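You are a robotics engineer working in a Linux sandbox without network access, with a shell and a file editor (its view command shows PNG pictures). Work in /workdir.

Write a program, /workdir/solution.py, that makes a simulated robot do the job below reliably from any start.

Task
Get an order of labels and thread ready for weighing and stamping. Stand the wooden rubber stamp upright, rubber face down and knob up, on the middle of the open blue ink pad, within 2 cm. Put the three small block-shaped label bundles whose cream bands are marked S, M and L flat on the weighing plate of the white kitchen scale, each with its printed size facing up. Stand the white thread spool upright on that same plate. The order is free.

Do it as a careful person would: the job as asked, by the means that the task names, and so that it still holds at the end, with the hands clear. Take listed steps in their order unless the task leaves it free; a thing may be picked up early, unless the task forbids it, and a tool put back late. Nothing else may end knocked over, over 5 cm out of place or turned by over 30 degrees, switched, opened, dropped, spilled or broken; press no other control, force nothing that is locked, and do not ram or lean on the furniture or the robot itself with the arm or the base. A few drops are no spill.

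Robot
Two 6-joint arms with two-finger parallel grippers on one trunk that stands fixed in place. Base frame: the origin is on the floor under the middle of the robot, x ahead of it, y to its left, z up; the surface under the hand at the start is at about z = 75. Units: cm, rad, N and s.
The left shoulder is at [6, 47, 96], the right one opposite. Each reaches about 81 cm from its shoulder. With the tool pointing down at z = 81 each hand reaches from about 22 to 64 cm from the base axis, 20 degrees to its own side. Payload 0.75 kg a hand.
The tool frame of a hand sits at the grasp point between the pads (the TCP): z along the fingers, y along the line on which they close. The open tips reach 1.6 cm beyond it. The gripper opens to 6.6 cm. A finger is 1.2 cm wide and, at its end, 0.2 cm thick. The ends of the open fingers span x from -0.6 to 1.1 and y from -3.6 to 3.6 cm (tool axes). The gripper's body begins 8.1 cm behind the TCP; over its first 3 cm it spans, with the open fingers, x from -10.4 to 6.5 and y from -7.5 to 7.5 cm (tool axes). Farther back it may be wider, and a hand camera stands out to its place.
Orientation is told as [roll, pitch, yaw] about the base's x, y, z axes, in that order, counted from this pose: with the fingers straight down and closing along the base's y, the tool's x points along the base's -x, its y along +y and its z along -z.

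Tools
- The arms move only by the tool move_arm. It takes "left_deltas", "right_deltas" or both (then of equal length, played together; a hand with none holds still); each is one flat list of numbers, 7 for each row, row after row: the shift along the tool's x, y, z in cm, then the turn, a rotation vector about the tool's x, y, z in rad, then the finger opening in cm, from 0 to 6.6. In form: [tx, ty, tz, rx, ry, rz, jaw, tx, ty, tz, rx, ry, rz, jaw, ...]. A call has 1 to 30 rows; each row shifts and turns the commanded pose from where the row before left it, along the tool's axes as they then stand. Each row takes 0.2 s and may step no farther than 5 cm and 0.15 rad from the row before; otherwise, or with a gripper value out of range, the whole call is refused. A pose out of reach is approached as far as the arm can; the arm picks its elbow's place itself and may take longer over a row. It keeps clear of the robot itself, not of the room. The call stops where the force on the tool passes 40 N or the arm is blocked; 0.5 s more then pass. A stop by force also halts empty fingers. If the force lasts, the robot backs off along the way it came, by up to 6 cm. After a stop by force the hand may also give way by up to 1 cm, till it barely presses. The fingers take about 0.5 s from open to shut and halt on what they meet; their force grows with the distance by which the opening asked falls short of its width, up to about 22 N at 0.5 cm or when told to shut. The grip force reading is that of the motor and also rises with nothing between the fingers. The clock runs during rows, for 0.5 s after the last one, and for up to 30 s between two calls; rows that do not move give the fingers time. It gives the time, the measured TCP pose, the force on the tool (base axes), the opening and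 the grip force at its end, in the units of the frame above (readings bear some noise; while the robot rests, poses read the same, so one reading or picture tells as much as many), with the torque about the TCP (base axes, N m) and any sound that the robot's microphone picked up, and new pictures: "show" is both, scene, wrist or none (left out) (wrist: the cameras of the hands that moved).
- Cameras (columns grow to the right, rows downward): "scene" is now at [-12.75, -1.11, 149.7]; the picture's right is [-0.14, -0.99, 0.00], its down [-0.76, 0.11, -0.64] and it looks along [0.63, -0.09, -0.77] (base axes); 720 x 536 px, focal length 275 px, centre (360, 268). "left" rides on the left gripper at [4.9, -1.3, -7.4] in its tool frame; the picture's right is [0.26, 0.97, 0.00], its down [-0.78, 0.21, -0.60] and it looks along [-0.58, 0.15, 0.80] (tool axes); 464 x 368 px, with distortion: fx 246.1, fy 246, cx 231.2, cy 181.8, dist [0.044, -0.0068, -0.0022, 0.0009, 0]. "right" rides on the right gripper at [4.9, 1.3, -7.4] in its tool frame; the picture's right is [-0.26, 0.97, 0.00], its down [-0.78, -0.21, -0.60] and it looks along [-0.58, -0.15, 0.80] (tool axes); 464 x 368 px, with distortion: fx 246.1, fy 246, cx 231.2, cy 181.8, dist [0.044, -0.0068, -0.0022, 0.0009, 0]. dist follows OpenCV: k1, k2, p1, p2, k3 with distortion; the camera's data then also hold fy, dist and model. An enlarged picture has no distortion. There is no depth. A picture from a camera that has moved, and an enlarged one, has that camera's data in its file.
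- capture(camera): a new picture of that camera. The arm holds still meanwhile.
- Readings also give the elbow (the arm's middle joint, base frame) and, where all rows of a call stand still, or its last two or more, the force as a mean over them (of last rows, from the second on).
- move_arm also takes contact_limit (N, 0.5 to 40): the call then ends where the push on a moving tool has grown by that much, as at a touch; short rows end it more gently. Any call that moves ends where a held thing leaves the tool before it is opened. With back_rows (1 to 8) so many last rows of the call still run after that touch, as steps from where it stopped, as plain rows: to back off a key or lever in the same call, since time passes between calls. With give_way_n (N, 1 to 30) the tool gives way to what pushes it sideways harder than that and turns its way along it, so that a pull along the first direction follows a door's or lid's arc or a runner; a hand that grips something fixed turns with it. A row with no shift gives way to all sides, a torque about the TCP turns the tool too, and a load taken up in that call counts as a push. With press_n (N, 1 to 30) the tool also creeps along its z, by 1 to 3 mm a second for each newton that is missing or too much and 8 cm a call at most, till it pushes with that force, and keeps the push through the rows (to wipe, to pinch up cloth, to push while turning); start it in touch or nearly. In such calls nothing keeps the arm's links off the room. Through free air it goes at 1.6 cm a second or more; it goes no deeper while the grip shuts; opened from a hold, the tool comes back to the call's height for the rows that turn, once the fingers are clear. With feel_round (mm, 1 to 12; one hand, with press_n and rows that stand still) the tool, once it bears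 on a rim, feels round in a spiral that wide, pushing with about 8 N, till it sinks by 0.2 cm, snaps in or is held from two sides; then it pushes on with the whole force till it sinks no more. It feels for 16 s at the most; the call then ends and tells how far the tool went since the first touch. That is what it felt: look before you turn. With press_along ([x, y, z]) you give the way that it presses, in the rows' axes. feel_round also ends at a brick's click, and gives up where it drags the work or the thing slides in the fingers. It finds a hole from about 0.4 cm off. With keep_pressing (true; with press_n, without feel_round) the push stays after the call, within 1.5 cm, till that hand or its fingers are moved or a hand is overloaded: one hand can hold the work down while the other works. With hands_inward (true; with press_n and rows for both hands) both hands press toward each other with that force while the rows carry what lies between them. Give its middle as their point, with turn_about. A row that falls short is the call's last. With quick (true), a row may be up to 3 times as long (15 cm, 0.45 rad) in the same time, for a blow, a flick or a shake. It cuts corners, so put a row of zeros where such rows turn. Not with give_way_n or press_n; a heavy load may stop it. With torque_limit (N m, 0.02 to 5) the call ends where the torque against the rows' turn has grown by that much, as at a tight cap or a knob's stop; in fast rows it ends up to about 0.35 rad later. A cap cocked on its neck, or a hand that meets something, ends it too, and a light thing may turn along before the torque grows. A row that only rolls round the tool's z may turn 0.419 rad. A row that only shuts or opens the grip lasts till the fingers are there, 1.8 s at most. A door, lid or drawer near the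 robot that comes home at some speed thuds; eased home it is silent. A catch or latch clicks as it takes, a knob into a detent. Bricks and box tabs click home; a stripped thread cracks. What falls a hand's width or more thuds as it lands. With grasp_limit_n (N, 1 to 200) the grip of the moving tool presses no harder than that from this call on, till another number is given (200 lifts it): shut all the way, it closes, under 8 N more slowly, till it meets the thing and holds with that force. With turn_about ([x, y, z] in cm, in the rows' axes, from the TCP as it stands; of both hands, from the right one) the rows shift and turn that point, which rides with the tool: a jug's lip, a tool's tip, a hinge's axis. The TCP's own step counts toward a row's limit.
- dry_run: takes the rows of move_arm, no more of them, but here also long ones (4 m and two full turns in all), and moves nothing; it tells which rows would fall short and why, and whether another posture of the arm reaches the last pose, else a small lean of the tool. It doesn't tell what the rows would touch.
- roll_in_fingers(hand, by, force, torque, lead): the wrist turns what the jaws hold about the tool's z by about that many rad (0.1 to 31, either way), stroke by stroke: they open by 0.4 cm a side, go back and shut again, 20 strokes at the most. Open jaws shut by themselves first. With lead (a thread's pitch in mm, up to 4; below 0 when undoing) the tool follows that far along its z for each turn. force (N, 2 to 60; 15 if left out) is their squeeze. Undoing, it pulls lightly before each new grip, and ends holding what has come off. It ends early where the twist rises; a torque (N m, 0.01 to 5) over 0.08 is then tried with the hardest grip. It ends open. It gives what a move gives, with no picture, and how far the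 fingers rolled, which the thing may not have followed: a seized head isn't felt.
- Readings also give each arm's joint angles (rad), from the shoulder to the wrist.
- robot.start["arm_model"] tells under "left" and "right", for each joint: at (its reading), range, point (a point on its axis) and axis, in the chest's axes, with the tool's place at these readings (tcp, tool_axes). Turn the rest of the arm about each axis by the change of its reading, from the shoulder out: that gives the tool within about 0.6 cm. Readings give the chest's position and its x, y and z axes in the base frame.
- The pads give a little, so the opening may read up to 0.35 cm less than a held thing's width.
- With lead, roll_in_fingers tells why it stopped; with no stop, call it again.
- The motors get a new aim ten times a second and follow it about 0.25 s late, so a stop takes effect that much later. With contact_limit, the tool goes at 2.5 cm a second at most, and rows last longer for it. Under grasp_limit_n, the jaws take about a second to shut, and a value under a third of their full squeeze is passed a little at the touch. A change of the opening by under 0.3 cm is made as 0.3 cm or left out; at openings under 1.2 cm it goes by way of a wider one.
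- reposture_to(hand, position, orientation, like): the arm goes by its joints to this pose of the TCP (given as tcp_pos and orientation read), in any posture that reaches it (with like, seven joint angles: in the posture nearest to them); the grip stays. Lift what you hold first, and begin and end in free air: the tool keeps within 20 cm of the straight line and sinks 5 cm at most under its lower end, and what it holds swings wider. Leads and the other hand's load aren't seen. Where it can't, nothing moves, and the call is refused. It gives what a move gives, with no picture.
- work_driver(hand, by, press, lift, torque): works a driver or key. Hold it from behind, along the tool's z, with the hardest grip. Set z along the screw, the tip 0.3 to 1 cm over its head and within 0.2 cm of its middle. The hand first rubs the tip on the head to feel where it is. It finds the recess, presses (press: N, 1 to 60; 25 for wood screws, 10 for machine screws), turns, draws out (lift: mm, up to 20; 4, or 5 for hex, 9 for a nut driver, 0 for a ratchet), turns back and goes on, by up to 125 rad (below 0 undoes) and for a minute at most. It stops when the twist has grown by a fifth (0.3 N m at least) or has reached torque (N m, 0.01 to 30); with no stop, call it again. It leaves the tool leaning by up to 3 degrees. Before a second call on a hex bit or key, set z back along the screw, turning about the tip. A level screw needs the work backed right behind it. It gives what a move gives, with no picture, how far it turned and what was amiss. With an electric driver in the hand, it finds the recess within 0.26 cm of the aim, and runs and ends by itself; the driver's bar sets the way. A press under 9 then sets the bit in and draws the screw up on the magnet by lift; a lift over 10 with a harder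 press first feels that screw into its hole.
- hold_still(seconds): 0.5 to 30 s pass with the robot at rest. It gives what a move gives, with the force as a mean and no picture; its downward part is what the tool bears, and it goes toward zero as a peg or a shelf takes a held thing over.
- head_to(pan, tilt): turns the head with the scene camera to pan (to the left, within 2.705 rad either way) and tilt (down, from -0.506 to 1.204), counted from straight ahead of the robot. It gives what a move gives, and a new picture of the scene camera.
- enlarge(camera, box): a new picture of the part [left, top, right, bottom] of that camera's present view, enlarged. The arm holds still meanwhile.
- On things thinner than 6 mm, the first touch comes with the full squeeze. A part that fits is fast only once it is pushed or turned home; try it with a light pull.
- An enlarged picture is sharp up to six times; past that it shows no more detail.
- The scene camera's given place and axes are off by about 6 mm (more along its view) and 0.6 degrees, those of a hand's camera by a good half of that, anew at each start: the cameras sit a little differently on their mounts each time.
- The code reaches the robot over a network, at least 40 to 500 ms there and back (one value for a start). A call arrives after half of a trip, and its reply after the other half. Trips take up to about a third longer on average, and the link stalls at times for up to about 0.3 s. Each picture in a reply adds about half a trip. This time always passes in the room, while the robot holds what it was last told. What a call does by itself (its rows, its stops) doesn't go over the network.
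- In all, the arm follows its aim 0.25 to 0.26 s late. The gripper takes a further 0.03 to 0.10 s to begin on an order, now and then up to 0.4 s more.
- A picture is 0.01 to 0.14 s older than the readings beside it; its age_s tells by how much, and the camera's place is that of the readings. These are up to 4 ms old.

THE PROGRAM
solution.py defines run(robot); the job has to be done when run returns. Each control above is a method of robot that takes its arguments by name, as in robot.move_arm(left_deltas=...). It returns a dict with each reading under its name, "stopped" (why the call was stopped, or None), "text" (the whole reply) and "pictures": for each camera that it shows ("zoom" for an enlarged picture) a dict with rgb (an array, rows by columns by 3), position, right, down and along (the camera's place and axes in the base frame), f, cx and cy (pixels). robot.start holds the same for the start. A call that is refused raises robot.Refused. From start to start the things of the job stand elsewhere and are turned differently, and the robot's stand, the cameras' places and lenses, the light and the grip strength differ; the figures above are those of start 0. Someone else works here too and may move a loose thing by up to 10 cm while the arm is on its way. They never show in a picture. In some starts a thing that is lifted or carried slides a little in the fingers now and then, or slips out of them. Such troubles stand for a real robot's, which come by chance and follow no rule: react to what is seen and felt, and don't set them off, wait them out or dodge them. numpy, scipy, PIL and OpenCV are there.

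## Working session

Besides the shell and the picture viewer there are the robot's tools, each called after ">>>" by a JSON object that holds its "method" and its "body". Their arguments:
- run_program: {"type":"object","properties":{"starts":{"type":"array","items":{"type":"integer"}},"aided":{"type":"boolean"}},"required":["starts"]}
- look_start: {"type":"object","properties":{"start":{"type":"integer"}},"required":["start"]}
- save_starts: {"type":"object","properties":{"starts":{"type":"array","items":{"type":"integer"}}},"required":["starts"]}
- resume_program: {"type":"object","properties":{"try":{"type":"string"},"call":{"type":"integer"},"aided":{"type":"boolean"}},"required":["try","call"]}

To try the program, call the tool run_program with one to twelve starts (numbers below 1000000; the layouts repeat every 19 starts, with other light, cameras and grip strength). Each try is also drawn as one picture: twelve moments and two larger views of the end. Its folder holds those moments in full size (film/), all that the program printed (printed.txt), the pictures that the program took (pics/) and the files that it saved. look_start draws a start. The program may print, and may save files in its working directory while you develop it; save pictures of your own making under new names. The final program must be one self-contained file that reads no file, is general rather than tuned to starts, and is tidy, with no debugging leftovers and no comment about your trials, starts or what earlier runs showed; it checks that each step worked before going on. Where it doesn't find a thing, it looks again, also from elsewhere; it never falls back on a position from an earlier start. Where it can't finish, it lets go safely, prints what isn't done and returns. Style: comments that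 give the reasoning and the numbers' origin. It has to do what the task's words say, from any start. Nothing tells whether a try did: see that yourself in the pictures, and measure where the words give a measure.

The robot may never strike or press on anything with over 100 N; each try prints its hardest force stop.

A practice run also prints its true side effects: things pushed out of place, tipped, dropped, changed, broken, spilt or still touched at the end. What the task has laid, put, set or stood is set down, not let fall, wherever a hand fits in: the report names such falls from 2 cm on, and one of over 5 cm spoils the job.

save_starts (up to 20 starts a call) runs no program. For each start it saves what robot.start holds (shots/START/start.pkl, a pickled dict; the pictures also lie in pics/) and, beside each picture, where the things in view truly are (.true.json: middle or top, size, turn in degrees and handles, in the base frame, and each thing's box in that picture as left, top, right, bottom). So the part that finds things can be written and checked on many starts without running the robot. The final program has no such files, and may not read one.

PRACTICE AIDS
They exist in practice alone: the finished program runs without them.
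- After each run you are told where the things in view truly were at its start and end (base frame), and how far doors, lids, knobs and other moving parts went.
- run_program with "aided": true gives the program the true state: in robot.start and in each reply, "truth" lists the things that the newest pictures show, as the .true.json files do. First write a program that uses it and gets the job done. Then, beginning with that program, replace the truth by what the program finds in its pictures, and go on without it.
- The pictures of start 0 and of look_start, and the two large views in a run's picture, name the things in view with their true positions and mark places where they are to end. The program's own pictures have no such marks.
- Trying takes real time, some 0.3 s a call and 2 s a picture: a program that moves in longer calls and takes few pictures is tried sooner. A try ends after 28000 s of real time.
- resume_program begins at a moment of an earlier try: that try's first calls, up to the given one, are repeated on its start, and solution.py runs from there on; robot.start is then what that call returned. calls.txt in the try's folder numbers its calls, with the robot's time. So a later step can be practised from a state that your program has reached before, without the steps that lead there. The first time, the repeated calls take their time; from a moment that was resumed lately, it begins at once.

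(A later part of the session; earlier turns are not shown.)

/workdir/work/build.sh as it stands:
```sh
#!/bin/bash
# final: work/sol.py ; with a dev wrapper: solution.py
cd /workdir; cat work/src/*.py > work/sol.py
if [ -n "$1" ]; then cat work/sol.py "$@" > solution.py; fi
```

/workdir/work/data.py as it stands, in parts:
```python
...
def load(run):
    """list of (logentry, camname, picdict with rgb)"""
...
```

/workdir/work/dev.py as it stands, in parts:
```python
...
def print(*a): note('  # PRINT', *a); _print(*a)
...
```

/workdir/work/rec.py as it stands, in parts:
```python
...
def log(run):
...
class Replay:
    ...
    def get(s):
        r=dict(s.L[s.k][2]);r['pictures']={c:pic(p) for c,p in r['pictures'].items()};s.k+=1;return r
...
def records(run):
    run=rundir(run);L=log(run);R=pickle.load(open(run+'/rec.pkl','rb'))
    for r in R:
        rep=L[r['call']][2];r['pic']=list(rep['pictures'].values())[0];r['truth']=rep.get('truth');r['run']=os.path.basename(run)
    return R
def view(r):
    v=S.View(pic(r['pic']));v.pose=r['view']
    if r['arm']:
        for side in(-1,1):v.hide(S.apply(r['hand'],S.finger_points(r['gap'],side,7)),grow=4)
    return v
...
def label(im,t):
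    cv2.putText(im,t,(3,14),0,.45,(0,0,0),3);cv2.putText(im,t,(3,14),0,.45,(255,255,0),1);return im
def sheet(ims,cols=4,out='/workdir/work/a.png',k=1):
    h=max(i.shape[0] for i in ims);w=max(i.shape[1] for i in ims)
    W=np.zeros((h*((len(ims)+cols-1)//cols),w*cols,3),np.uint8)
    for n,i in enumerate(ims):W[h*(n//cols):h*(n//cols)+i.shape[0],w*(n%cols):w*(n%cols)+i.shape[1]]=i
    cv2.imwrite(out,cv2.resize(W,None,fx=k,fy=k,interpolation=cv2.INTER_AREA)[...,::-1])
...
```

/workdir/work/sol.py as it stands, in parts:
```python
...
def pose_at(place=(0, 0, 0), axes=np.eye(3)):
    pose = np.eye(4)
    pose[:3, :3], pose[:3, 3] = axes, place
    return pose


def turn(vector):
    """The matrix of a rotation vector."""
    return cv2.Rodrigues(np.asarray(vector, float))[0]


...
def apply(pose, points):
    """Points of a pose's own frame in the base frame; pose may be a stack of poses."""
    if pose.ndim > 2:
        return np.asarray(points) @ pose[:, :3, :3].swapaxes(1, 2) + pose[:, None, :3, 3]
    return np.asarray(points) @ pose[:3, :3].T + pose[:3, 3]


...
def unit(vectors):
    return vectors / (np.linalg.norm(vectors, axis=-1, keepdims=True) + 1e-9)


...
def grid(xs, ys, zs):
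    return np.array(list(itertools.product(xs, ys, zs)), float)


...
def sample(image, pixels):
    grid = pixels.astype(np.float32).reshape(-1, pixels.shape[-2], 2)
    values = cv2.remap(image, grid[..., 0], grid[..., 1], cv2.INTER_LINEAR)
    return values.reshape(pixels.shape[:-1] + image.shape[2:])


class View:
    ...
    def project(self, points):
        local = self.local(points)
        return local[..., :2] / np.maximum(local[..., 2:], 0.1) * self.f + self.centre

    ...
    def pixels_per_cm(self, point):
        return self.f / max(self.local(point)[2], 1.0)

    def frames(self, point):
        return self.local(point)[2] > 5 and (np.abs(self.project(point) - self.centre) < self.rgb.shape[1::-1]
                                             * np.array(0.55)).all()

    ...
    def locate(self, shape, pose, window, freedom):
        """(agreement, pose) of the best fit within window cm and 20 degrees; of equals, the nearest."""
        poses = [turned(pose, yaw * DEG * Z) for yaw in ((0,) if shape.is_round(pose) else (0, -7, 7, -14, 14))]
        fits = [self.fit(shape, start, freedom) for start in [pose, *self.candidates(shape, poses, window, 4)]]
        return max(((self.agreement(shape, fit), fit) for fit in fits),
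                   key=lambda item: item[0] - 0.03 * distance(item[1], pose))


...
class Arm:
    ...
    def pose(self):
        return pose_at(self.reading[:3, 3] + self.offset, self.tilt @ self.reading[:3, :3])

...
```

```bash
cd /workdir; cat work/dev.py work/dev_drop.py work/dev_cfg.py work/summ.py work/rec.py work/ed.py work/plan_test2.py; ls runs | tail -30
```

```text
# ================================================================ development logging
import pickle, sys, traceback, time
np.set_printoptions(precision=2, suppress=True, linewidth=200)
_LOG, _LINES = [], []
def note(*a): _LINES.append(' '.join(str(x) for x in a))
def _strip(r):
    d = {k: v for k, v in r.items() if k != 'pictures'}
    d['pictures'] = {c: {k: v for k, v in p.items() if k != 'rgb'} for c, p in r.get('pictures', {}).items()}
    return d
class Proxy:
    def __init__(s, robot):
        s._r = robot; s.start = robot.start; s.Refused = robot.Refused
        _LOG.append(('start', {}, _strip(robot.start)))
    def __getattr__(s, name):
        def call(**k):
            who = '<'.join(f.name for f in traceback.extract_stack()[-2:-6:-1] if f.name not in ('send', 'stay', 'go', 'work', 'run', 'snapshot', 'enlarged'))
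            r = getattr(s._r, name)(**k)
            _LOG.append((name, k, _strip(r)))
            n = len(_LOG) - 1
            if name == 'move_arm':
                side = 'left' if 'left_deltas' in k else 'right'
                rows = np.reshape(k[side + '_deltas'], (-1, 7))
                note(n, '%.0fs' % r['time_s'], side[0], who, 'n%d' % len(rows), 'p', np.array(r[side + '_tcp_pos']), 'F', np.round(r[side + '_contact_force']),
                     'gap', r[side + '_finger_gap'], r[side + '_gripper_force'], r['stopped'] or '')
            else:
                note(n, name, k.get('camera', ''), who)
            return r
        return call
def _wrap(cls, name, after):
    f = cls.__dict__[name]
    static = isinstance(f, staticmethod)
    g = f.__func__ if static else f
    def w(*a, **k):
        r = g(*a, **k); after(r, *a, **k); return r
    setattr(cls, name, staticmethod(w) if static else w)
def _p(pose): return '%s yaw %.0f up %s' % (pose[:3, 3], math.degrees(math.atan2(pose[1, 0], pose[0, 0])), np.round(pose[2, :3], 1))
_NAMES = {BUNDLE: 'bundle', SPOOL: 'spool', STAMP: 'stamp', PAD: 'pad', SCALE: 'scale'}
_wrap(View, 'locate', lambda r, v, sh, pose, *a: note('  # locate', _NAMES[sh], '%.2f' % r[0], 'd', r[1][:3, 3] - pose[:3, 3], 'ang %.1f' % math.degrees(angle_between(r[1], pose))))
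_wrap(Table, 'fits', lambda r, t, v, sh, place, window, keep: keep > 4 and note('  # close', _NAMES[sh], ['%.2f %s' % (a, _p(p)) for a, p in sorted(r, key=lambda x: -x[0])[:1]]))
_wrap(Arm, 'calibrate', lambda r, a, m, *k: note('  # calib', r, m.name, a.name, 'offset', a.offset, 'tilt', np.degrees(turn_vector(a.tilt)), 'mount', a.mount))
_wrap(Job, 'next_plan', lambda r, j: r and note('  # PLAN', r.thing.name, r.arm.name, 'e %.1f' % r.effort, 'lean %.0f' % math.degrees(math.acos(-r.grasp.tool[2, 2])), 'w', r.grasp.width, 'from', _p(r.thing.pose), 'to', _p(r.goal), r.support and r.support.name))
_wrap(Job, 'deliver', lambda r, *a: None)
_wrap(Job, 'survey', lambda r, j: note('  # SURVEY', 'missing', [t.name for t in j.table.missing()], 'cpu %.0f' % time.process_time()))
_JOB, _REC = [], []
_wrap(Job, '__init__', lambda r, j, robot: _JOB.append(j))
def _record(view, cam, *a):
    j = _JOB[-1]; arm = cam if isinstance(cam, Arm) else None
    _REC.append(dict(call=len(_LOG) - 1, who=[f.name for f in traceback.extract_stack()[-3:-9:-1]], view=view.pose.copy(), arm=arm and arm.name,
                     hand=arm and arm.pose, gap=arm and arm.gap, hold=_HOLD[0] if arm and arm.jaw==0 else None, offset=arm and arm.offset, tilt=arm and arm.tilt, mount=arm and arm.mount,
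                     things={t.name: (t.pose, t.seen) for t in j.table.things}, plan=_PLAN[-1] if _PLAN else None))
_PLAN = []; _HOLD = [None]
_wrap(Job, "take", lambda r, *a: _HOLD.__setitem__(0, r.hold))
_wrap(Head, 'calibrate', lambda r, h, p: note('  # head shift', h.shift))
_wrap(Arm, 'align', lambda r, a, k, s: note('  # align', s[:3, 3] - k[:3, 3], 'local', a.offset - a.usual_offset))
_wrap(Job, 'next_plan', lambda r, j: r and _PLAN.append((r.thing.name, r.support and r.support.name)))
_wrap(Arm, 'corrected', _record)
_wrap(Head, 'close_up', _record)
_print = print
def print(*a): note('  # PRINT', *a); _print(*a)
_run = run
def run(robot):
    try:
        _run(Proxy(robot))
    except Exception:
        note(traceback.format_exc()); raise
    finally:
        open('log.txt', 'w').write('\n'.join(_LINES) + '\n')
        pickle.dump(_LOG, open('log.pkl', 'wb')); pickle.dump(_REC, open('rec.pkl', 'wb'))


# ================================================================ forced drops (practice only)
_rng = np.random.default_rng(int(abs(time.time() * 1000)) % 2 ** 31)
_SAB = {}
_carry = Job.carry
def _sab(self, arm, thing, grasp, goal):
    mode = _SAB.pop(thing.name, None)
    if mode is None:
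        return _carry(self, arm, thing, grasp, goal)
    legs = route(arm, thing.shape, grasp, arm.pose, goal @ inverse(grasp.hold), self.obstacles(thing))
    n = _rng.integers(len(legs))
    for leg in legs[:n + 1]:
        for _ in range(5):
            if arm.pose[2, 3] > leg[2, 3] - 0.4: break
            arm.go(shifted(arm.pose, (leg[2, 3] - arm.pose[2, 3]) * Z), pace=1.0)
        arm.go(leg, pace=1.2)
    back = arm.pose
    if mode == 'tip':
        opts = [shifted(turned(back, a * DEG * back[:3, 1]), 1.0 * Z) for a in (-48, 48)]
        cost = arm.strain(np.array(opts)) + leaning(np.array(opts))
        if cost.min() < np.inf:
            arm.settle(shifted(back, 1.5 * Z), 1.5, 0.6)
            arm.go(opts[cost.argmin()], 2.0)
    note('  # PRINT SABOTAGE', mode, thing.name, 'leg', n, 'of', len(legs), _p(arm.pose @ grasp.hold))
    arm.jaw = 6.6; arm.stay(3)
    if mode == 'tip':
        arm.go(shifted(arm.pose, 2 * Z), 2.0); arm.go(shifted(back, 1.5 * Z), 2.0)
    arm.jaw = 0.0; arm.stay(1)
    raise Trouble('forced slip')
Job.carry = _sab
_run2 = run
def run(robot):
    _SAB.update({name: _rng.choice(MODES) for name in NAMES})
    _run2(robot)
MODES = ['drop', 'tip', 'tip']
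NAMES = ['bundle M', 'the stamp', 'the spool']
import sys,glob,re
for d in sorted(glob.glob('/workdir/runs/'+sys.argv[1]+'*')):
    L=open(d+'/log.txt').read().splitlines()
    print(d[14:],'plans',' '.join(l.split()[3][:2] for l in L if '# PLAN' in l))
    for i,l in enumerate(L):
        if re.search(sys.argv[2] if len(sys.argv)>2 else r'PRINT|calib False|Traceback|missing \[.+\]',l): print('   ',i+1,l.strip()[:170])
import sys,os,pickle,json,glob,numpy as np,cv2
sys.path.insert(0,'/workdir/work')
import sol as S
np.set_printoptions(precision=2,suppress=True,linewidth=170)
SH={'the scale':S.SCALE,'the ink pad':S.PAD,'the stamp':S.STAMP,'the spool':S.SPOOL,'bundle S':S.BUNDLE,'bundle M':S.BUNDLE,'bundle L':S.BUNDLE}
TN={'label bundle':S.BUNDLE,'thread spool':S.SPOOL,'rubber stamp':S.STAMP,'ink pad':S.PAD,'kitchen scale':S.SCALE}
def rundir(r): return r if os.path.isdir(r) else sorted(glob.glob(f'/workdir/runs/{r}'))[-1]
def log(run):
    run=rundir(run);L=pickle.load(open(run+'/log.pkl','rb'))
    files=sorted(f for f in glob.glob(run+'/pics/*.png') if not os.path.basename(f).startswith('000'))
    k=0
    for name,kw,r in L[1:]:
        for c,p in r['pictures'].items():
            assert files[k].endswith(c+'.png'),(files[k],c);p['file']=files[k];k+=1
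    for c,p in L[0][2]['pictures'].items():p['file']=f'{run}/pics/000_{c}.png'
    return L
def pic(p):
    q=dict(p);q['rgb']=cv2.imread(p['file'])[...,::-1].copy();return q
class Replay:
    class Refused(Exception):pass
    def __init__(s,run):s.L=log(run);s.k=0;s.start=s.get()
    def get(s):
        r=dict(s.L[s.k][2]);r['pictures']={c:pic(p) for c,p in r['pictures'].items()};s.k+=1;return r
    def __getattr__(s,n):
        def f(**k):
            assert s.L[s.k][0]==n,(s.k,n,s.L[s.k][0]);return s.get()
        return f
def records(run):
    run=rundir(run);L=log(run);R=pickle.load(open(run+'/rec.pkl','rb'))
    for r in R:
        rep=L[r['call']][2];r['pic']=list(rep['pictures'].values())[0];r['truth']=rep.get('truth');r['run']=os.path.basename(run)
    return R
def view(r):
    v=S.View(pic(r['pic']));v.pose=r['view']
    if r['arm']:
        for side in(-1,1):v.hide(S.apply(r['hand'],S.finger_points(r['gap'],side,7)),grow=4)
    return v
def draw(v,ps,k=1,col=(0,255,0),im=None,mask=False):
    if im is None:
        im=v.rgb.copy()
        if mask: im[v.clear==0]=im[v.clear==0]//2+np.array([0,0,50],np.uint8)
        im=cv2.resize(im,None,fx=k,fy=k,interpolation=cv2.INTER_CUBIC)
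    for part in ps:
        try:_,px,_=v.outline([part])
        except Exception:continue
        for u in px:
            if np.abs(u).max()<5000: cv2.circle(im,tuple(np.rint((u+.5)*k-.5).astype(int).tolist()),1 if k>=1 else 0,col,-1)
    return im
def label(im,t):
    cv2.putText(im,t,(3,14),0,.45,(0,0,0),3);cv2.putText(im,t,(3,14),0,.45,(255,255,0),1);return im
def sheet(ims,cols=4,out='/workdir/work/a.png',k=1):
    h=max(i.shape[0] for i in ims);w=max(i.shape[1] for i in ims)
    W=np.zeros((h*((len(ims)+cols-1)//cols),w*cols,3),np.uint8)
    for n,i in enumerate(ims):W[h*(n//cols):h*(n//cols)+i.shape[0],w*(n%cols):w*(n%cols)+i.shape[1]]=i
    cv2.imwrite(out,cv2.resize(W,None,fx=k,fy=k,interpolation=cv2.INTER_AREA)[...,::-1])
def overlay(r,mask=True,k=1):
    v=view(r);ps=[(SH[n],p) for n,(p,s) in r['things'].items() if p is not None and not(r['hold'] is not None and n==r['plan'][0]) and v.local(p[:3,3])[2]>-10]
    im=draw(v,ps,k,mask=mask)
    if r['hold'] is not None: draw(v,[(SH[r['plan'][0]],r['hand']@r['hold'])],k,(255,0,0),im)
    return label(im,'%s #%d %s'%(r['run'],r['call'],'<'.join(w for w in r['who'][:3] if w!='w')))
if __name__=='__main__':
    R=records(sys.argv[1]);want=[int(a) for a in sys.argv[2:]]
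    sheet([overlay(r) for r in R if r['call'] in want],4 if len(want)>3 else len(want))
def sub(f,a,b):
    p='/workdir/work/'+(f if f.startswith('dev') else 'src/'+f);s=open(p).read();assert s.count(a)==1,(f,a[:60],s.count(a));open(p,'w').write(s.replace(a,b))
def between(f,a,b,new):
    p='/workdir/work/src/'+f;s=open(p).read();assert s.count(a)==1,(f,a,s.count(a));i=s.index(a);j=s.index(b,i+1) if b else len(s);open(p,'w').write(s[:i]+new+s[j:])
import sys,time;sys.path.insert(0,'work')
from plan_test import *
from multiprocessing import Pool
def make(k,kind):
    rng=np.random.default_rng(k);job=setup(k%19)
    thing={'sp':job.table.spool,'st':job.table.stamp,'st3':job.table.stamp}.get(kind,job.table.bundles[1])
    # place those before it
    while True:
        p=job.next_plan()
        if p.thing is thing:break
        p.thing.pose=p.goal
    axes={'sp':S.turn(90*S.DEG*S.X),'st':S.turn(90*S.DEG*S.X),'st3':S.turn(108*S.DEG*S.Y),'side':S.turn(90*S.DEG*S.X),'end':S.turn(90*S.DEG*S.Y),'down':S.turn(np.pi*S.X),'up':np.eye(3)}[kind]
    for _ in range(200):
        u=rng.random();place=(u*p.goal+(1-u)*thing.pose)[:3,3]+rng.normal(0,4,3)
        R=S.turn(rng.random()*6.28*S.Z)@axes;floor=75
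        pose=thing.shape.resting(place,75,R)
        for sup in(job.table.scale,job.table.pad):
            if (np.abs(S.apply(S.inverse(sup.pose),place)[:2])<sup.shape.size[:2]/2-(thing.shape.radius-1)).all(): floor=sup.top;pose=thing.shape.resting(place,floor,R)
        b,a=job.obstacles(thing).gaps(S.apply(pose,thing.shape.hull))
        if np.hypot(b,np.maximum(a,0))[:,job.obstacles(thing).tops>floor+.1].min()>0.3:break
    thing.pose=pose
    return job,thing
def case(k):
    job,thing=make(k,sys.argv[1])
    simulate(job,'%d (%.0f %.0f z%.0f)'%(k,*thing.pose[:2,3],thing.floor))
if __name__=='__main__':
  with Pool(2) as P: P.map(case,range(int(sys.argv[2]),int(sys.argv[3])),1)
014_start19
014_start20
014_start22
014_start23
014_start27
014_start31
015_start100
015_start101
015_start102
015_start103
015_start104
015_start105
015_start106
015_start107
015_start108
015_start109
015_start110
015_start111
016_start200
016_start201
016_start202
016_start203
016_start204
016_start205
017_start201
017_start202
017_start204
017_start205
017_start206
017_start207
```

```bash
cd /workdir; python3 work/summ.py 017 'PRINT|set_jaw<take|stop|body' | cut -c1-190
```

```text
017_start201 plans S M M L st st sp sp sp sp sp
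    37 22 38s r set_jaw<take n2 p [ 37.91 -32.71  76.81] F [-1. -2.  6.] gap 1.93 14.2
    80 54 86s r set_jaw<take n2 p [ 31.96 -21.25  76.74] F [-5. -4.  4.] gap 1.93 15.6
    87 # PRINT SABOTAGE drop bundle M leg 3 of 5 [31.58 -6.54 79.15] yaw 82 up [ 0. -0.  1.]
    94 # PRINT trouble: forced slip
    116 78 123s r set_jaw<take n2 p [31.53 -5.82 78.58] F [2. 3. 6.] gap 4.21 13.6
    155 106 166s r set_jaw<take n2 p [ 43.19 -19.32  76.72] F [-12.  -8.   4.] gap 1.91 15.1
    198 137 218s l set_jaw<take n2 p [44.68 14.09 81.55] F [-3.  2.  4.] gap 3.01 15.5
    202 # PRINT SABOTAGE tip the stamp leg 0 of 5 [45.58 16.11 81.14] yaw -2 up [ 0. -0.  1.]
    211 # PRINT trouble: forced slip
    238 164 256s l set_jaw<take n2 p [45.02 16.64 81.44] F [-3.  3.  2.] gap 2.93 15.7
    278 193 301s l set_jaw<take n2 p [22.74 20.23 77.91] F [-0.  0.  4.] gap 2.19 16.1
    286 # PRINT SABOTAGE tip the spool leg 4 of 8 [39.26  7.95 78.9 ] yaw 47 up [-0. -0.  1.]
    295 # PRINT trouble: forced slip
    320 222 364s l set_jaw<take n2 p [38.57  5.51 77.34] F [-8.  9.  4.] gap 1.57 15.6
    324 # PRINT trouble: the fingers did not close properly on the spool
    347 238 407s l set_jaw<take n2 p [38.5   5.72 77.28] F [-1.  2.  4.] gap 1.58 15.0
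    351 # PRINT trouble: the fingers did not close properly on the spool
    373 253 450s l set_jaw<take n2 p [38.56  5.54 77.42] F [-0.  2.  5.] gap 1.58 14.9
    377 # PRINT trouble: the fingers did not close properly on the spool
    398 267 491s l set_jaw<take n2 p [38.57  5.49 77.61] F [0. 1. 4.] gap 1.58 15.1
    402 # PRINT trouble: the fingers did not close properly on the spool
    413 # PRINT not done: the spool
017_start202 plans S M M M L st st st sp sp sp st
    43 26 40s r set_jaw<take n2 p [ 46.49 -35.36  76.68] F [-14.  -4.   4.] gap 1.94 13.7
    80 # PRINT trouble: bundle M is not where it was
    106 69 104s r set_jaw<take n2 p [ 36.33 -30.79  77.09] F [3. 0. 7.] gap 1.94 13.6
    114 # PRINT SABOTAGE drop bundle M leg 4 of 6 [ 35.47 -10.84  79.22] yaw 122 up [0. 0. 1.]
    121 # PRINT trouble: forced slip
    141 94 141s r set_jaw<take n2 p [ 36.89 -11.04  78.49] F [-12. -11.   6.] gap 4.28 15.6
    179 123 184s r set_jaw<take n2 p [ 34.72 -23.59  76.87] F [-0.  2. -0.] gap 1.94 13.5
    216 150 232s l set_jaw<take n2 p [48.96  3.19 81.36] F [-3.  2.  3.] gap 3.02 16.3
    221 # PRINT SABOTAGE tip the stamp leg 0 of 5 [45.61  5.32 81.35] yaw 165 up [-0.  0.  1.]
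    230 # PRINT trouble: forced slip
    249 172 272s l set_jaw<take n2 p [48.7  10.52 77.08] F [-7.  4.  6.] gap 2.48 15.1
    253 # PRINT trouble: the fingers did not close properly on the stamp
    272 186 296s l set_jaw<take n2 p [49.17 12.47 76.75] F [-3.  2.  6.] gap 2.88 15.3
    296 # PRINT trouble: the ink pad is not to be seen
    317 219 355s r set_jaw<take n2 p [28.41  8.78 77.95] F [-4. -8.  4.] gap 2.16 15.8
    321 # PRINT SABOTAGE tip the spool leg 0 of 7 [29.73  7.75 79.47] yaw -8 up [-0.  0.  1.]
    330 # PRINT trouble: forced slip
    416 279 427s r set_jaw<take n2 p [30.77 11.25 77.37] F [ -7. -11.   6.] gap 2.66 16.0
    420 # PRINT trouble: the fingers did not close properly on the spool
    438 292 454s r set_jaw<take n2 p [31.2  10.32 77.73] F [ -8. -12.   6.] gap 1.98 15.5
    483 328 511s l set_jaw<take n2 p [49.22 11.85 77.28] F [-6.  4.  4.] gap 2.92 15.7
    516 # PRINT done
017_start204 plans S M M L st st st st st sp sp sp sp sp sp
    40 24 45s r set_jaw<take n2 p [ 47.55 -26.63  76.78] F [3. 1. 7.] gap 1.93 12.2
    77 52 93s r set_jaw<take n2 p [ 32.7  -24.81  76.81] F [-5. -5.  4.] gap 1.93 12.8
    82 # PRINT SABOTAGE drop bundle M leg 1 of 6 [ 32.37 -17.59  79.13] yaw 104 up [ 0. -0.  1.]
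    89 # PRINT trouble: forced slip
    109 74 130s r set_jaw<take n2 p [ 33.61 -17.47  78.47] F [-7. -9.  2.] gap 4.23 13.4
    144 100 176s r set_jaw<take n2 p [ 35.31 -35.72  76.71] F [-6. -2.  5.] gap 1.93 12.1
    188 134 237s l set_jaw<take n2 p [43.89  7.55 81.37] F [-2.  2.  2.] gap 3.01 13.5
    193 # PRINT SABOTAGE tip the stamp leg 1 of 4 [43.89 13.55 81.73] yaw -145 up [-0.  0.  1.]
    202 # PRINT trouble: forced slip
    221 156 291s l set_jaw<take n2 p [49.91  4.8  77.09] F [-8.  8.  4.] gap 3.04 13.1
    252 179 338s r set_jaw<take n2 p [40.21  4.04 76.73] F [-3. -4.  5.] gap 2.97 13.2
    293 212 426s r set_jaw<take n2 p [ 31.34 -24.84  81.12] F [-6. -4.  4.] gap 2.8 12.9
    334 245 485s l set_jaw<take n2 p [34.33  7.23 81.52] F [-3.  3.  5.] gap 3.01 13.7
    372 274 534s r set_jaw<take n2 p [28.98 -0.95 77.64] F [-3. -9.  2.] gap 2.03 13.2
    382 # PRINT SABOTAGE drop the spool leg 3 of 5 [42.38 -1.67 80.93] yaw 24 up [0. 0. 1.]
    389 # PRINT trouble: forced slip
    466 # PRINT trouble: the spool is not where it was
    553 382 686s l set_jaw<take n2 p [42.64  2.76 77.22] F [-6.  8.  2.] gap 1.57 13.0
    557 # PRINT trouble: the fingers did not close properly on the spool
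    577 397 733s l set_jaw<take n2 p [43.15  2.73 77.21] F [-14.  17.   3.] gap 1.57 12.8
    581 # PRINT trouble: the fingers did not close properly on the spool
    600 411 775s l set_jaw<take n2 p [43.22  2.98 77.18] F [-1.  1.  4.] gap 1.57 13.8
    604 # PRINT trouble: the fingers did not close properly on the spool
    622 424 818s r set_jaw<take n2 p [43.22  3.1  77.09] F [-15. -15.   4.] gap 1.57 14.1
    626 # PRINT trouble: the fingers did not close properly on the spool
    634 # PRINT not done: the spool
017_start205 plans S S M M L st st sp sp sp sp sp sp
    35 # PRINT trouble: bundle S is not where it was
    56 32 56s r set_jaw<take n2 p [ 39.32 -34.63  77.1 ] F [-6. -2.  5.] gap 4.23 15.2
    96 63 105s r set_jaw<take n2 p [ 27.52 -13.93  76.9 ] F [1. 2. 8.] gap 1.9 14.2
    104 # PRINT SABOTAGE tip bundle M leg 1 of 6 [ 36.86 -16.76  81.95] yaw 74 up [-0.7 -0.   0.7]
    113 # PRINT trouble: forced slip
    134 90 150s r set_jaw<take n2 p [ 34.56 -18.02  76.76] F [-4. -2.  3.] gap 1.88 14.6
    174 121 202s r set_jaw<take n2 p [ 30.15 -24.03  77.19] F [-5. -3.  7.] gap 1.88 15.8
    219 156 260s l set_jaw<take n2 p [44.37  8.6  81.84] F [-14.  14.   2.] gap 3.0 16.2
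    223 # PRINT SABOTAGE drop the stamp leg 0 of 5 [44.44 11.1  81.16] yaw 175 up [-0. -0.  1.]
    230 # PRINT trouble: forced slip
    248 175 290s l set_jaw<take n2 p [43.   11.21 81.69] F [-2.  2.  4.] gap 3.02 15.0
    285 203 335s l set_jaw<take n2 p [47.82 19.86 78.07] F [-11.   4.   4.] gap 2.18 15.7
    292 # PRINT SABOTAGE drop the spool leg 1 of 6 [49.78 12.74 81.28] yaw 19 up [ 0. -0.  1.]
    299 # PRINT trouble: forced slip
    317 225 390s l set_jaw<take n2 p [52.27 11.13 77.38] F [-14.  12.   3.] gap 1.57 14.9
    321 # PRINT trouble: the fingers did not close properly on the spool
    339 238 434s l set_jaw<take n2 p [52.16 10.93 77.01] F [-4.  3.  3.] gap 1.57 14.0
    343 # PRINT trouble: the fingers did not close properly on the spool
    362 252 481s l set_jaw<take n2 p [51.75 11.11 77.34] F [-14.  12.   3.] gap 1.57 15.6
    366 # PRINT trouble: the fingers did not close properly on the spool
    386 267 529s l set_jaw<take n2 p [52.78 11.45 77.88] F [-22.  14.   3.] gap 4.34 16.0
    422 295 575s l set_jaw<take n2 p [40.4  31.34 76.74] F [ 2. -2.  4.] gap 2.27 15.2
    455 # PRINT done
017_start206 plans S M M M M L st st st sp sp
    38 23 36s r set_jaw<take n2 p [ 43.38 -30.33  76.85] F [2. 3. 6.] gap 1.95 11.9
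    78 54 80s r set_jaw<take n2 p [ 36.29 -36.27  76.94] F [-8. -4.  5.] gap 1.95 12.6
    90 # PRINT SABOTAGE tip bundle M leg 3 of 8 [ 34.72 -20.09  82.78] yaw 74 up [-0.7 -0.   0.7]
    99 # PRINT trouble: forced slip
    120 85 138s r set_jaw<take n2 p [ 30.42 -21.91  77.42] F [-3. -2.  5.] gap 4.26 12.7
    241 171 284s r set_jaw<take n2 p [ 41.54 -24.18  77.22] F [6. 5. 6.] gap 1.14 14.0
    364 257 408s r set_jaw<take n2 p [ 42.15 -37.32  77.6 ] F [-2. -1.  3.] gap 4.29 11.5
    406 290 460s r set_jaw<take n2 p [ 34.24 -24.76  77.27] F [-8. -6.  4.] gap 1.95 12.1
    442 317 501s l set_jaw<take n2 p [44.99  5.67 81.45] F [-10.   9.   3.] gap 3.03 13.7
    449 # PRINT SABOTAGE tip the stamp leg 2 of 4 [49.39 14.07 81.66] yaw -179 up [0. 0. 1.]
    458 # PRINT trouble: forced slip
    477 341 539s r set_jaw<take n2 p [45.89  5.13 77.2 ] F [-14. -15.   4.] gap 3.03 13.4
    496 360 569s r settle<let_go n3 p [34.41  4.7  85.27] F [ 0. -1. -1.] gap 6.6 0.2 stopped in row 3 (right hand): the force on the tool passed its limit at 40 N (the readings 
    497 # PRINT trouble: the right arm stopped: stopped in row 3 (right hand): the force on the tool passed its limit at 40 N (the readings are from after the stop) (hand on the 
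    518 373 594s l set_jaw<take n2 p [37.94  8.74 81.58] F [-5.  5.  4.] gap 3.03 13.4
    556 402 636s l set_jaw<take n2 p [33.04 20.14 77.8 ] F [1. 0. 5.] gap 2.16 13.3
    568 # PRINT SABOTAGE drop the spool leg 3 of 7 [40.33  4.86 81.38] yaw 24 up [ 0. -0.  1.]
    575 # PRINT trouble: forced slip
    595 430 678s r set_jaw<take n2 p [40.48  1.02 78.08] F [-3. -4.  4.] gap 2.22 13.3
    619 # PRINT done
017_start207 plans S S M M L st st sp sp sp sp sp sp sp sp
    36 # PRINT trouble: bundle S is not where it was
    58 34 58s r set_jaw<take n2 p [ 52.49 -22.44  76.95] F [-14.  -8.   4.] gap 1.92 14.6
    92 59 100s r set_jaw<take n2 p [ 36.11 -31.06  76.79] F [-4. -1.  4.] gap 1.94 14.9
    102 # PRINT SABOTAGE drop bundle M leg 4 of 6 [ 51.28 -18.05  79.13] yaw 45 up [ 0. -0.  1.]
    109 # PRINT trouble: forced slip
    133 90 144s r set_jaw<take n2 p [ 51.21 -18.7   78.56] F [11.  9.  7.] gap 4.27 14.4
    170 118 186s r set_jaw<take n2 p [ 38.18 -25.17  76.86] F [-11.  -9.   3.] gap 1.92 14.2
    210 148 239s l set_jaw<take n2 p [43.74  2.3  81.42] F [ 1. -2.  6.] gap 2.83 13.9
    221 # PRINT SABOTAGE drop the stamp leg 6 of 7 [53.72 27.24 81.61] yaw 176 up [0. 0. 1.]
    228 # PRINT trouble: forced slip
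    249 177 281s l set_jaw<take n2 p [52.03 29.52 82.52] F [-11.   4.   2.] gap 2.86 16.9
    285 202 320s l set_jaw<take n2 p [41.24 19.42 77.92] F [-4.  5.  7.] gap 2.26 16.2
    292 # PRINT SABOTAGE tip the spool leg 3 of 7 [48.97  4.19 78.66] yaw -44 up [-0.  0.  1.]
    301 # PRINT trouble: forced slip
    321 227 383s l set_jaw<take n2 p [50.32  2.19 77.46] F [-12.  10.   3.] gap 1.57 15.9
    325 # PRINT trouble: the fingers did not close properly on the spool
    343 240 431s l set_jaw<take n2 p [50.66  2.52 77.55] F [ 3. -2.  2.] gap 1.57 16.6
    347 # PRINT trouble: the fingers did not close properly on the spool
    368 254 476s l set_jaw<take n2 p [51.38  2.89 77.49] F [-17.  16.   3.] gap 1.57 16.3
    372 # PRINT trouble: the fingers did not close properly on the spool
    393 268 521s l set_jaw<take n2 p [51.04  2.74 77.59] F [-17.  16.   4.] gap 1.58 13.9
    397 # PRINT trouble: the fingers did not close properly on the spool
    415 281 566s l set_jaw<take n2 p [50.82  2.73 77.44] F [ 3. -2.  2.] gap 1.58 13.6
    419 # PRINT trouble: the fingers did not close properly on the spool
    437 294 610s l set_jaw<take n2 p [51.53  2.97 77.67] F [-13.  12.   3.] gap 1.57 16.2
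    441 # PRINT trouble: the fingers did not close properly on the spool
    459 307 652s l set_jaw<take n2 p [51.41  2.92 77.58] F [-11.  10.   2.] gap 1.57 16.5
    463 # PRINT trouble: the fingers did not close properly on the spool
    471 # PRINT not done: the spool
```

```bash
cd /workdir; python3 - <<'E'
import pickle,json,numpy as np
np.set_printoptions(precision=2,suppress=True,linewidth=170)
s=pickle.load(open('shots/0/start.pkl','rb'))
print(s.keys())
print(json.dumps(s['arm_model'],default=lambda x:np.array(x).round(2).tolist())[:2500])
E
grep -n -B12 -A8 "robot's body" runs/017_start206/log.txt | cut -c1-220 | head -60
```

```text
dict_keys(['stopped', 'text', 'time_s', 'left_tcp_pos', 'left_orientation', 'left_contact_force', 'left_torque', 'left_finger_gap', 'left_gripper_force', 'left_joint angles', 'left_elbow', 'right_tcp_pos', 'right_orientation', 'right_contact_force', 'right_torque', 'right_finger_gap', 'right_gripper_force', 'right_joint angles', 'right_elbow', 'chest position', 'chest axes', 'head pan, tilt', 'pictures', 'arm_model'])
{"left": {"at": [1.05924, 0.318, 0.0, 1.15611, -0.00087, 1.68093, 1.05715], "range": [[-3.05433, 3.05433], [-1.81514, 1.22173], [0.0, 0.0], [0.03491, 3.10669], [-3.05433, 3.05433], [-1.8326, 2.19911], [-3.05433, 3.05433]], "point": [[6.0, 47.0, -4.81], [6.0, 47.0, 0.0], [6.0, 47.0, 0.0], [13.36, 33.89, 26.63], [23.11, 16.53, 28.56], [27.98, 7.85, 29.53], [27.92, 7.98, 19.06]], "axis": [[0.0, 0.0, -1.0], [0.872, 0.4895, 0.0], [0.0, 0.0, 0.0], [0.872, 0.4895, 0.0], [-0.4873, 0.8679, -0.0965], [0.8719, 0.4896, 0.0008], [0.0059, -0.0122, 0.9999]], "slides": [false, false, false, false, false, false, false], "tcp": [27.87, 8.1, 9.56], "tool_axes": [[-1.0, 0.0012, 0.0051], [0.0013, 0.9999, 0.0122], [-0.0051, 0.0122, -0.9999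]]}, "right": {"at": [0.70808, 0.12444, 0.0, 1.4584, -0.00192, 1.57027, 0.70668], "range": [[-3.05433, 3.05433], [-1.81514, 1.22173], [0.0, 0.0], [0.03491, 3.10669], [-3.05433, 3.05433], [-1.8326, 2.19911], [-3.05433, 3.05433]], "point": [[6.0, -47.0, -4.8], [6.0, -47.0, 0.0], [6.0, -47.0, 0.0], [13.32, -40.73, 29.03], [28.51, -27.73, 28.79], [36.1, -21.22, 28.67], [36.02, -21.32, 18.19]], "axis": [[0.0, 0.0, 1.0], [-0.6504, 0.7596, 0.0], [0.0, 0.0, 0.0], [-0.6504, 0.7596, 0.0], [0.7595, 0.6504, -0.012], [-0.6504, 0.7596, -0.0019], [-0.0075, -0.0089, -0.9999]], "slides": [false, false, false, false, false, false, false], "tcp": [35.96, -21.4, 8.69], "tool_axes": [[-1.0, -0.0006, 0.0067], [-0.0007, 1.0, -0.0089], [-0.0067, -0.0089, -0.9999]]}}
484-348 546s r carry<_sab n2 p [43.07  2.95 82.98] F [ 2.  3. -8.] gap 3.03 13.5 
485-349 547s r carry<_sab n4 p [41.78  3.8  83.69] F [-6. -9. -7.] gap 3.03 13.3 
486-350 549s r carry<_sab n5 p [41.22  4.69 85.02] F [-1. -3. -0.] gap 3.03 13.3 
487-351 550s r carry<_sab n5 p [39.98  5.28 84.48] F [3. 4. 5.] gap 3.03 13.2 
488-352 552s r carry<_sab n4 p [39.03  6.24 83.74] F [1. 4. 4.] gap 3.03 13.3 
489-353 553s r carry<_sab n4 p [38.1   7.24 83.44] F [3. 5. 4.] gap 3.03 13.8 
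490-354 554s r settle<deliver n2 p [38.07  7.14 81.95] F [-0.  1.  3.] gap 3.03 13.2 
491-355 561s r touch_down<deliver n30 p [38.1   7.25 81.4 ] F [-2. -8.  8.] gap 3.03 13.1 
492-356 563s r touch_down<deliver n8 p [38.1   7.26 81.4 ] F [-2. -7.  8.] gap 3.03 13.7 
493-357 565s r set_jaw<let_go n2 p [38.07  7.26 81.36] F [-1. -4. -0.] gap 6.6 0.1 
494-358 566s r wind_up<let_go n1 p [37.99  7.27 81.31] F [ 0. -4. -6.] gap 6.6 0.0 
495-359 568s r settle<let_go n8 p [34.36  5.   85.18] F [ 17.  23. -13.] gap 6.6 0.1 
496:360 569s r settle<let_go n3 p [34.41  4.7  85.27] F [ 0. -1. -1.] gap 6.6 0.2 stopped in row 3 (right hand): the force on the tool passed its limit at 40 N (the readings are from after the stop) (hand on the robot's 
497:  # PRINT trouble: the right arm stopped: stopped in row 3 (right hand): the force on the tool passed its limit at 40 N (the readings are from after the stop) (hand on the robot's body); the commanded pose is now the
498-361 570s r settle<park n2 p [34.35  4.35 87.94] F [ 0. -3. -8.] gap 6.6 0.0 
499-362 571s r settle<park n1 p [34.28  4.74 89.92] F [ 1. -2. -8.] gap 6.6 0.0 
500-363 578s r park<park_all n30 p [ 28.21 -33.15  97.8 ] F [ 8. 10.  1.] gap 6.6 0.1 
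501-364 580s r park<park_all n11 p [ 25.74 -47.51  99.96] F [12. -0.  2.] gap 6.6 0.1 
502-365 enlarge scene close_up<w<survey
503-366 enlarge scene close_up<w<inspect
504-  # close stamp ['0.80 [39.91  8.36 78.9 ] yaw 106 up [-0.  0.  1.]']
505-  # locate stamp 0.75 d [-1.38  0.33  0.  ] ang 1.3
```

```bash
cd /workdir; ls runs/017_start206 runs/017_start206/film; grep -n "robot's body" runs/017_start206/printed.txt | cut -c1-700; python3 - <<'E'
import pickle,numpy as np
L=pickle.load(open('/workdir/runs/017_start206/log.pkl','rb'))
for n in (358,359,360):
    r=L[n][2]
    print(n,r['right_tcp_pos'],r['right_orientation'],r['right_joint angles'],r['right_elbow'],r['left_tcp_pos'])
print(L[360][2]['text'][:900])
E
```

```text
runs/017_start206:
calls.txt
film
film.png
log.pkl
log.txt
pics
printed.txt
rec.pkl
solution.py

runs/017_start206/film:
00_0s.png
01_19s.png
02_56s.png
03_80s.png
04_105s.png
05_172s.png
06_216s.png
07_307s.png
08_387s.png
09_479s.png
10_662s.png
11_706s.png
3:trouble: the right arm stopped: stopped in row 3 (right hand): the force on the tool passed its limit at 40 N (the readings are from after the stop) (hand on the robot's body); the commanded pose is now the measured one
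358 [37.99, 7.27, 81.31] [0.035, 0.923, -2.862] [1.255, 0.932, 0.0, 1.194, -1.166, 0.833, -1.391] [14.6, -20.7, 109.08] [25.98, 47.88, 100.33]
359 [34.36, 5.0, 85.18] [0.04, 0.944, -2.891] [1.319, 0.773, 0.0, 1.377, -1.185, 0.906, -1.304] [12.3, -22.59, 113.29] [25.98, 47.88, 100.33]
360 [34.41, 4.7, 85.27] [0.033, 0.944, -2.906] [1.318, 0.768, 0.0, 1.386, -1.185, 0.911, -1.295] [12.3, -22.7, 113.47] [25.97, 47.88, 100.33]
time_s: 569.4
left_tcp_pos: [25.97, 47.88, 100.33]
left_orientation: [0.007, -0.031, -0.074]
left_contact_force: [-0.4, -0.3, -2.1]
left_torque: [0.01, -0.29, 0.02]
left_finger_gap: 6.6
left_gripper_force: 0.0
left_joint angles: [-0.04, -0.539, 0.0, 2.262, -0.003, 1.389, -0.115]
left_elbow: [-4.31, 46.61, 124.77]
right_tcp_pos: [34.41, 4.7, 85.27]
right_orientation: [0.033, 0.944, -2.906]
right_contact_force: [0.5, -0.9, -1.2]
right_torque: [-0.03, -0.12, -0.17]
right_finger_gap: 6.6
right_gripper_force: 0.2
right_joint angles: [1.318, 0.768, 0.0, 1.386, -1.185, 0.911, -1.295]
right_elbow: [12.3, -22.7, 113.47]
right joints allow a turn about the tool's z of: [4.363, -1.745]
chest position: [-0.01, -0.0, 96.0]
chest axes: [[1.0, 0.0, 0.0], [0.0, 1.0, 0.0], [0.0, 0.0, 1.0]]
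head pan, tilt: [0.0, 0.949]
stops so far: 1, the hardest at 40 N
stopped in row 3 (right hand): the force on the to
```

View /workdir/start0/pics/000_scene.png

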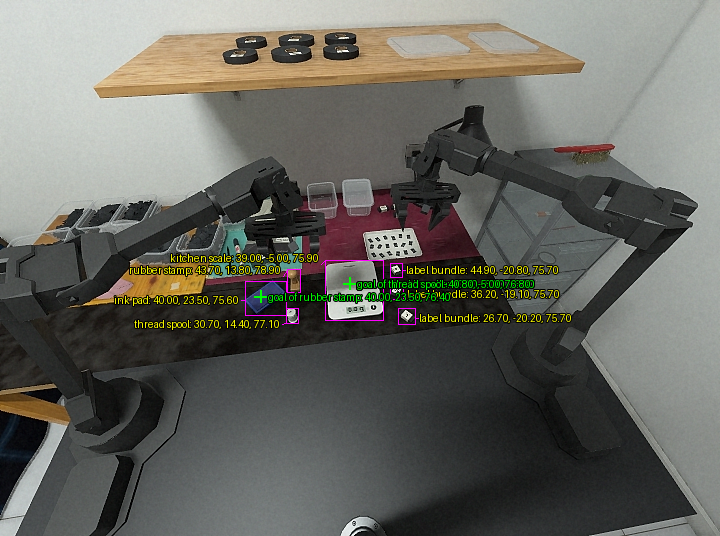

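```bash
cd /workdir; cat > work/x6.py <<'E'
import sys;sys.path.insert(0,'work')
from rec import *
ims=[]
for run in ('017_start201','017_start204','017_start205','017_start207','017_start202'):
    R=records(run);n=0
    for r in R:
        p,s=r['things']['the spool']
        if p is None or not r['arm'] or 'sight' not in r['who'] or r['plan'][0]!='the spool':continue
        v=view(r)
        if np.linalg.norm(v.eye-p[:3,3])>17:continue
        c=v.project(p[:3,3]).astype(int);im=cv2.copyMakeBorder(v.rgb,100,100,100,100,0)[c[1]+30:c[1]+170,c[0]+30:c[0]+170]
        n+=1
        if n<=4: ims.append(label(cv2.resize(im,None,fx=1.6,fy=1.6,interpolation=cv2.INTER_CUBIC),'%s %d'%(run[-3:],r['call'])))
sheet(ims,5)
E
python3 work/x6.py; grep -h -i "spool" runs/017_start202/printed.txt | cut -c1-300; python3 - <<'E'
import pickle
L=pickle.load(open('/workdir/runs/017_start202/log.pkl','rb'))
for n in (0,len(L)-1):
    print([t for t in L[n][2].get('truth',[]) if 'spool' in str(t)])
E
```

```text
trouble: the fingers did not close properly on the spool
[{'name': 'thread spool', 'centre': [27.8, 9.1, 77.1], 'size': [2.8, 2.8, 4.3], 'yaw': -90.0, 'tilt': 0, 'foot_top_z': [75.0, 79.3]}]
[{'name': 'thread spool', 'centre': [49.7, -6.1, 78.9], 'size': [2.8, 2.8, 4.3], 'yaw': -171.0, 'tilt': 180, 'foot_top_z': [76.8, 81.1]}]
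```

View /workdir/work/a.png

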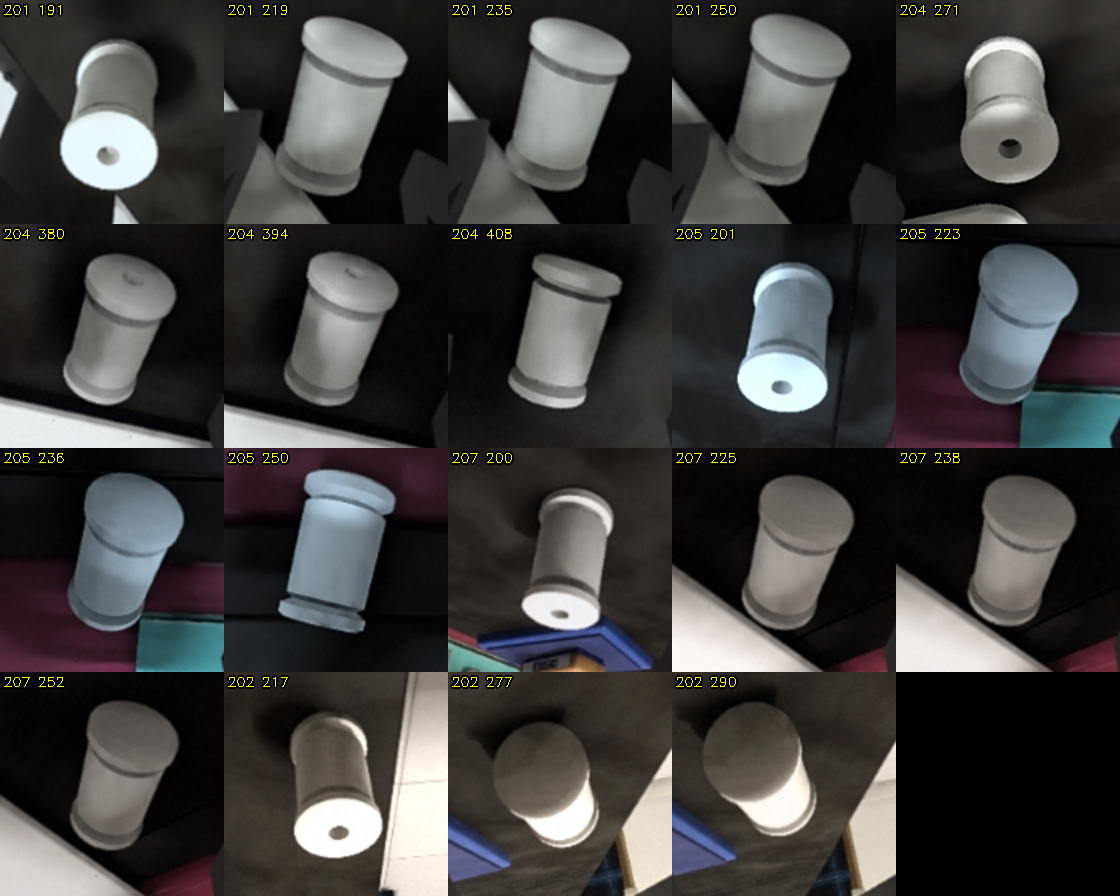

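```bash
cd /workdir; work/build.sh; cat > work/x7.py <<'E'
import sys;sys.path.insert(0,'work')
from rec import *
def hole(view,pose):
    if pose[:3,2]@(view.eye-pose[:3,3])<0: pose=pose@S.pose_at(axes=S.turn(np.pi*S.X))
    steps=np.arange(-10,11)/10
    face=S.grid(steps,steps,(2.15,))
    g=S.sample(view.rgb,view.project(S.apply(pose,face))).mean(1).reshape(21,21).astype(np.float32)
    ring=S.grid(steps,steps,(0,))
    # darkness of a 0.5 cm spot against the darkest of its surroundings
    spot=cv2.blur(g,(4,4))
    closed=cv2.morphologyEx(spot,cv2.MORPH_CLOSE,np.ones((9,9)))
    c=(1-spot/closed)[7:14,7:14].max()
    return S.unit(view.eye-S.apply(pose,2.15*S.Z))@pose[:3,2],c,g
ims=[]
for run in sorted(glob.glob('/workdir/runs/01[67]_*')):
    R=records(run);last=None
    for r in R:
        p,s=r['things']['the spool']
        if p is None or abs(p[2,2])>.5 or r['hold'] is not None or not s:continue
        v=view(r)
        if not v.frames(p[:3,3]) or v.pixels_per_cm(p[:3,3])<8 or (r['arm'] and 'sight' not in r['who']):continue
        a,q=v.locate(S.SPOOL,p,2.5,[1,1,.3,0,0,.2])
        if a<.4:continue
        f,c,g=hole(v,q)
        cc=v.project(q[:3,3]).astype(int);h=int(3.3*v.pixels_per_cm(q[:3,3]))
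        im=cv2.resize(cv2.copyMakeBorder(v.rgb,200,200,200,200,0)[cc[1]+200-h:cc[1]+200+h,cc[0]+200-h:cc[0]+200+h],(120,120),interpolation=cv2.INTER_CUBIC)
        im[-42:,-42:]=cv2.resize(g,(42,42))[...,None]
        ims.append(label(im,'%s %.2f %.2f'%((r['arm'] or 'h')[0],f,c)))
print(len(ims));sheet(ims[:80],10)
E
python3 work/x7.py
```

```text
44/workdir/work/x7.py:12: RuntimeWarning: invalid value encountered in divide
  c=(1-spot/closed)[7:14,7:14].max()
```

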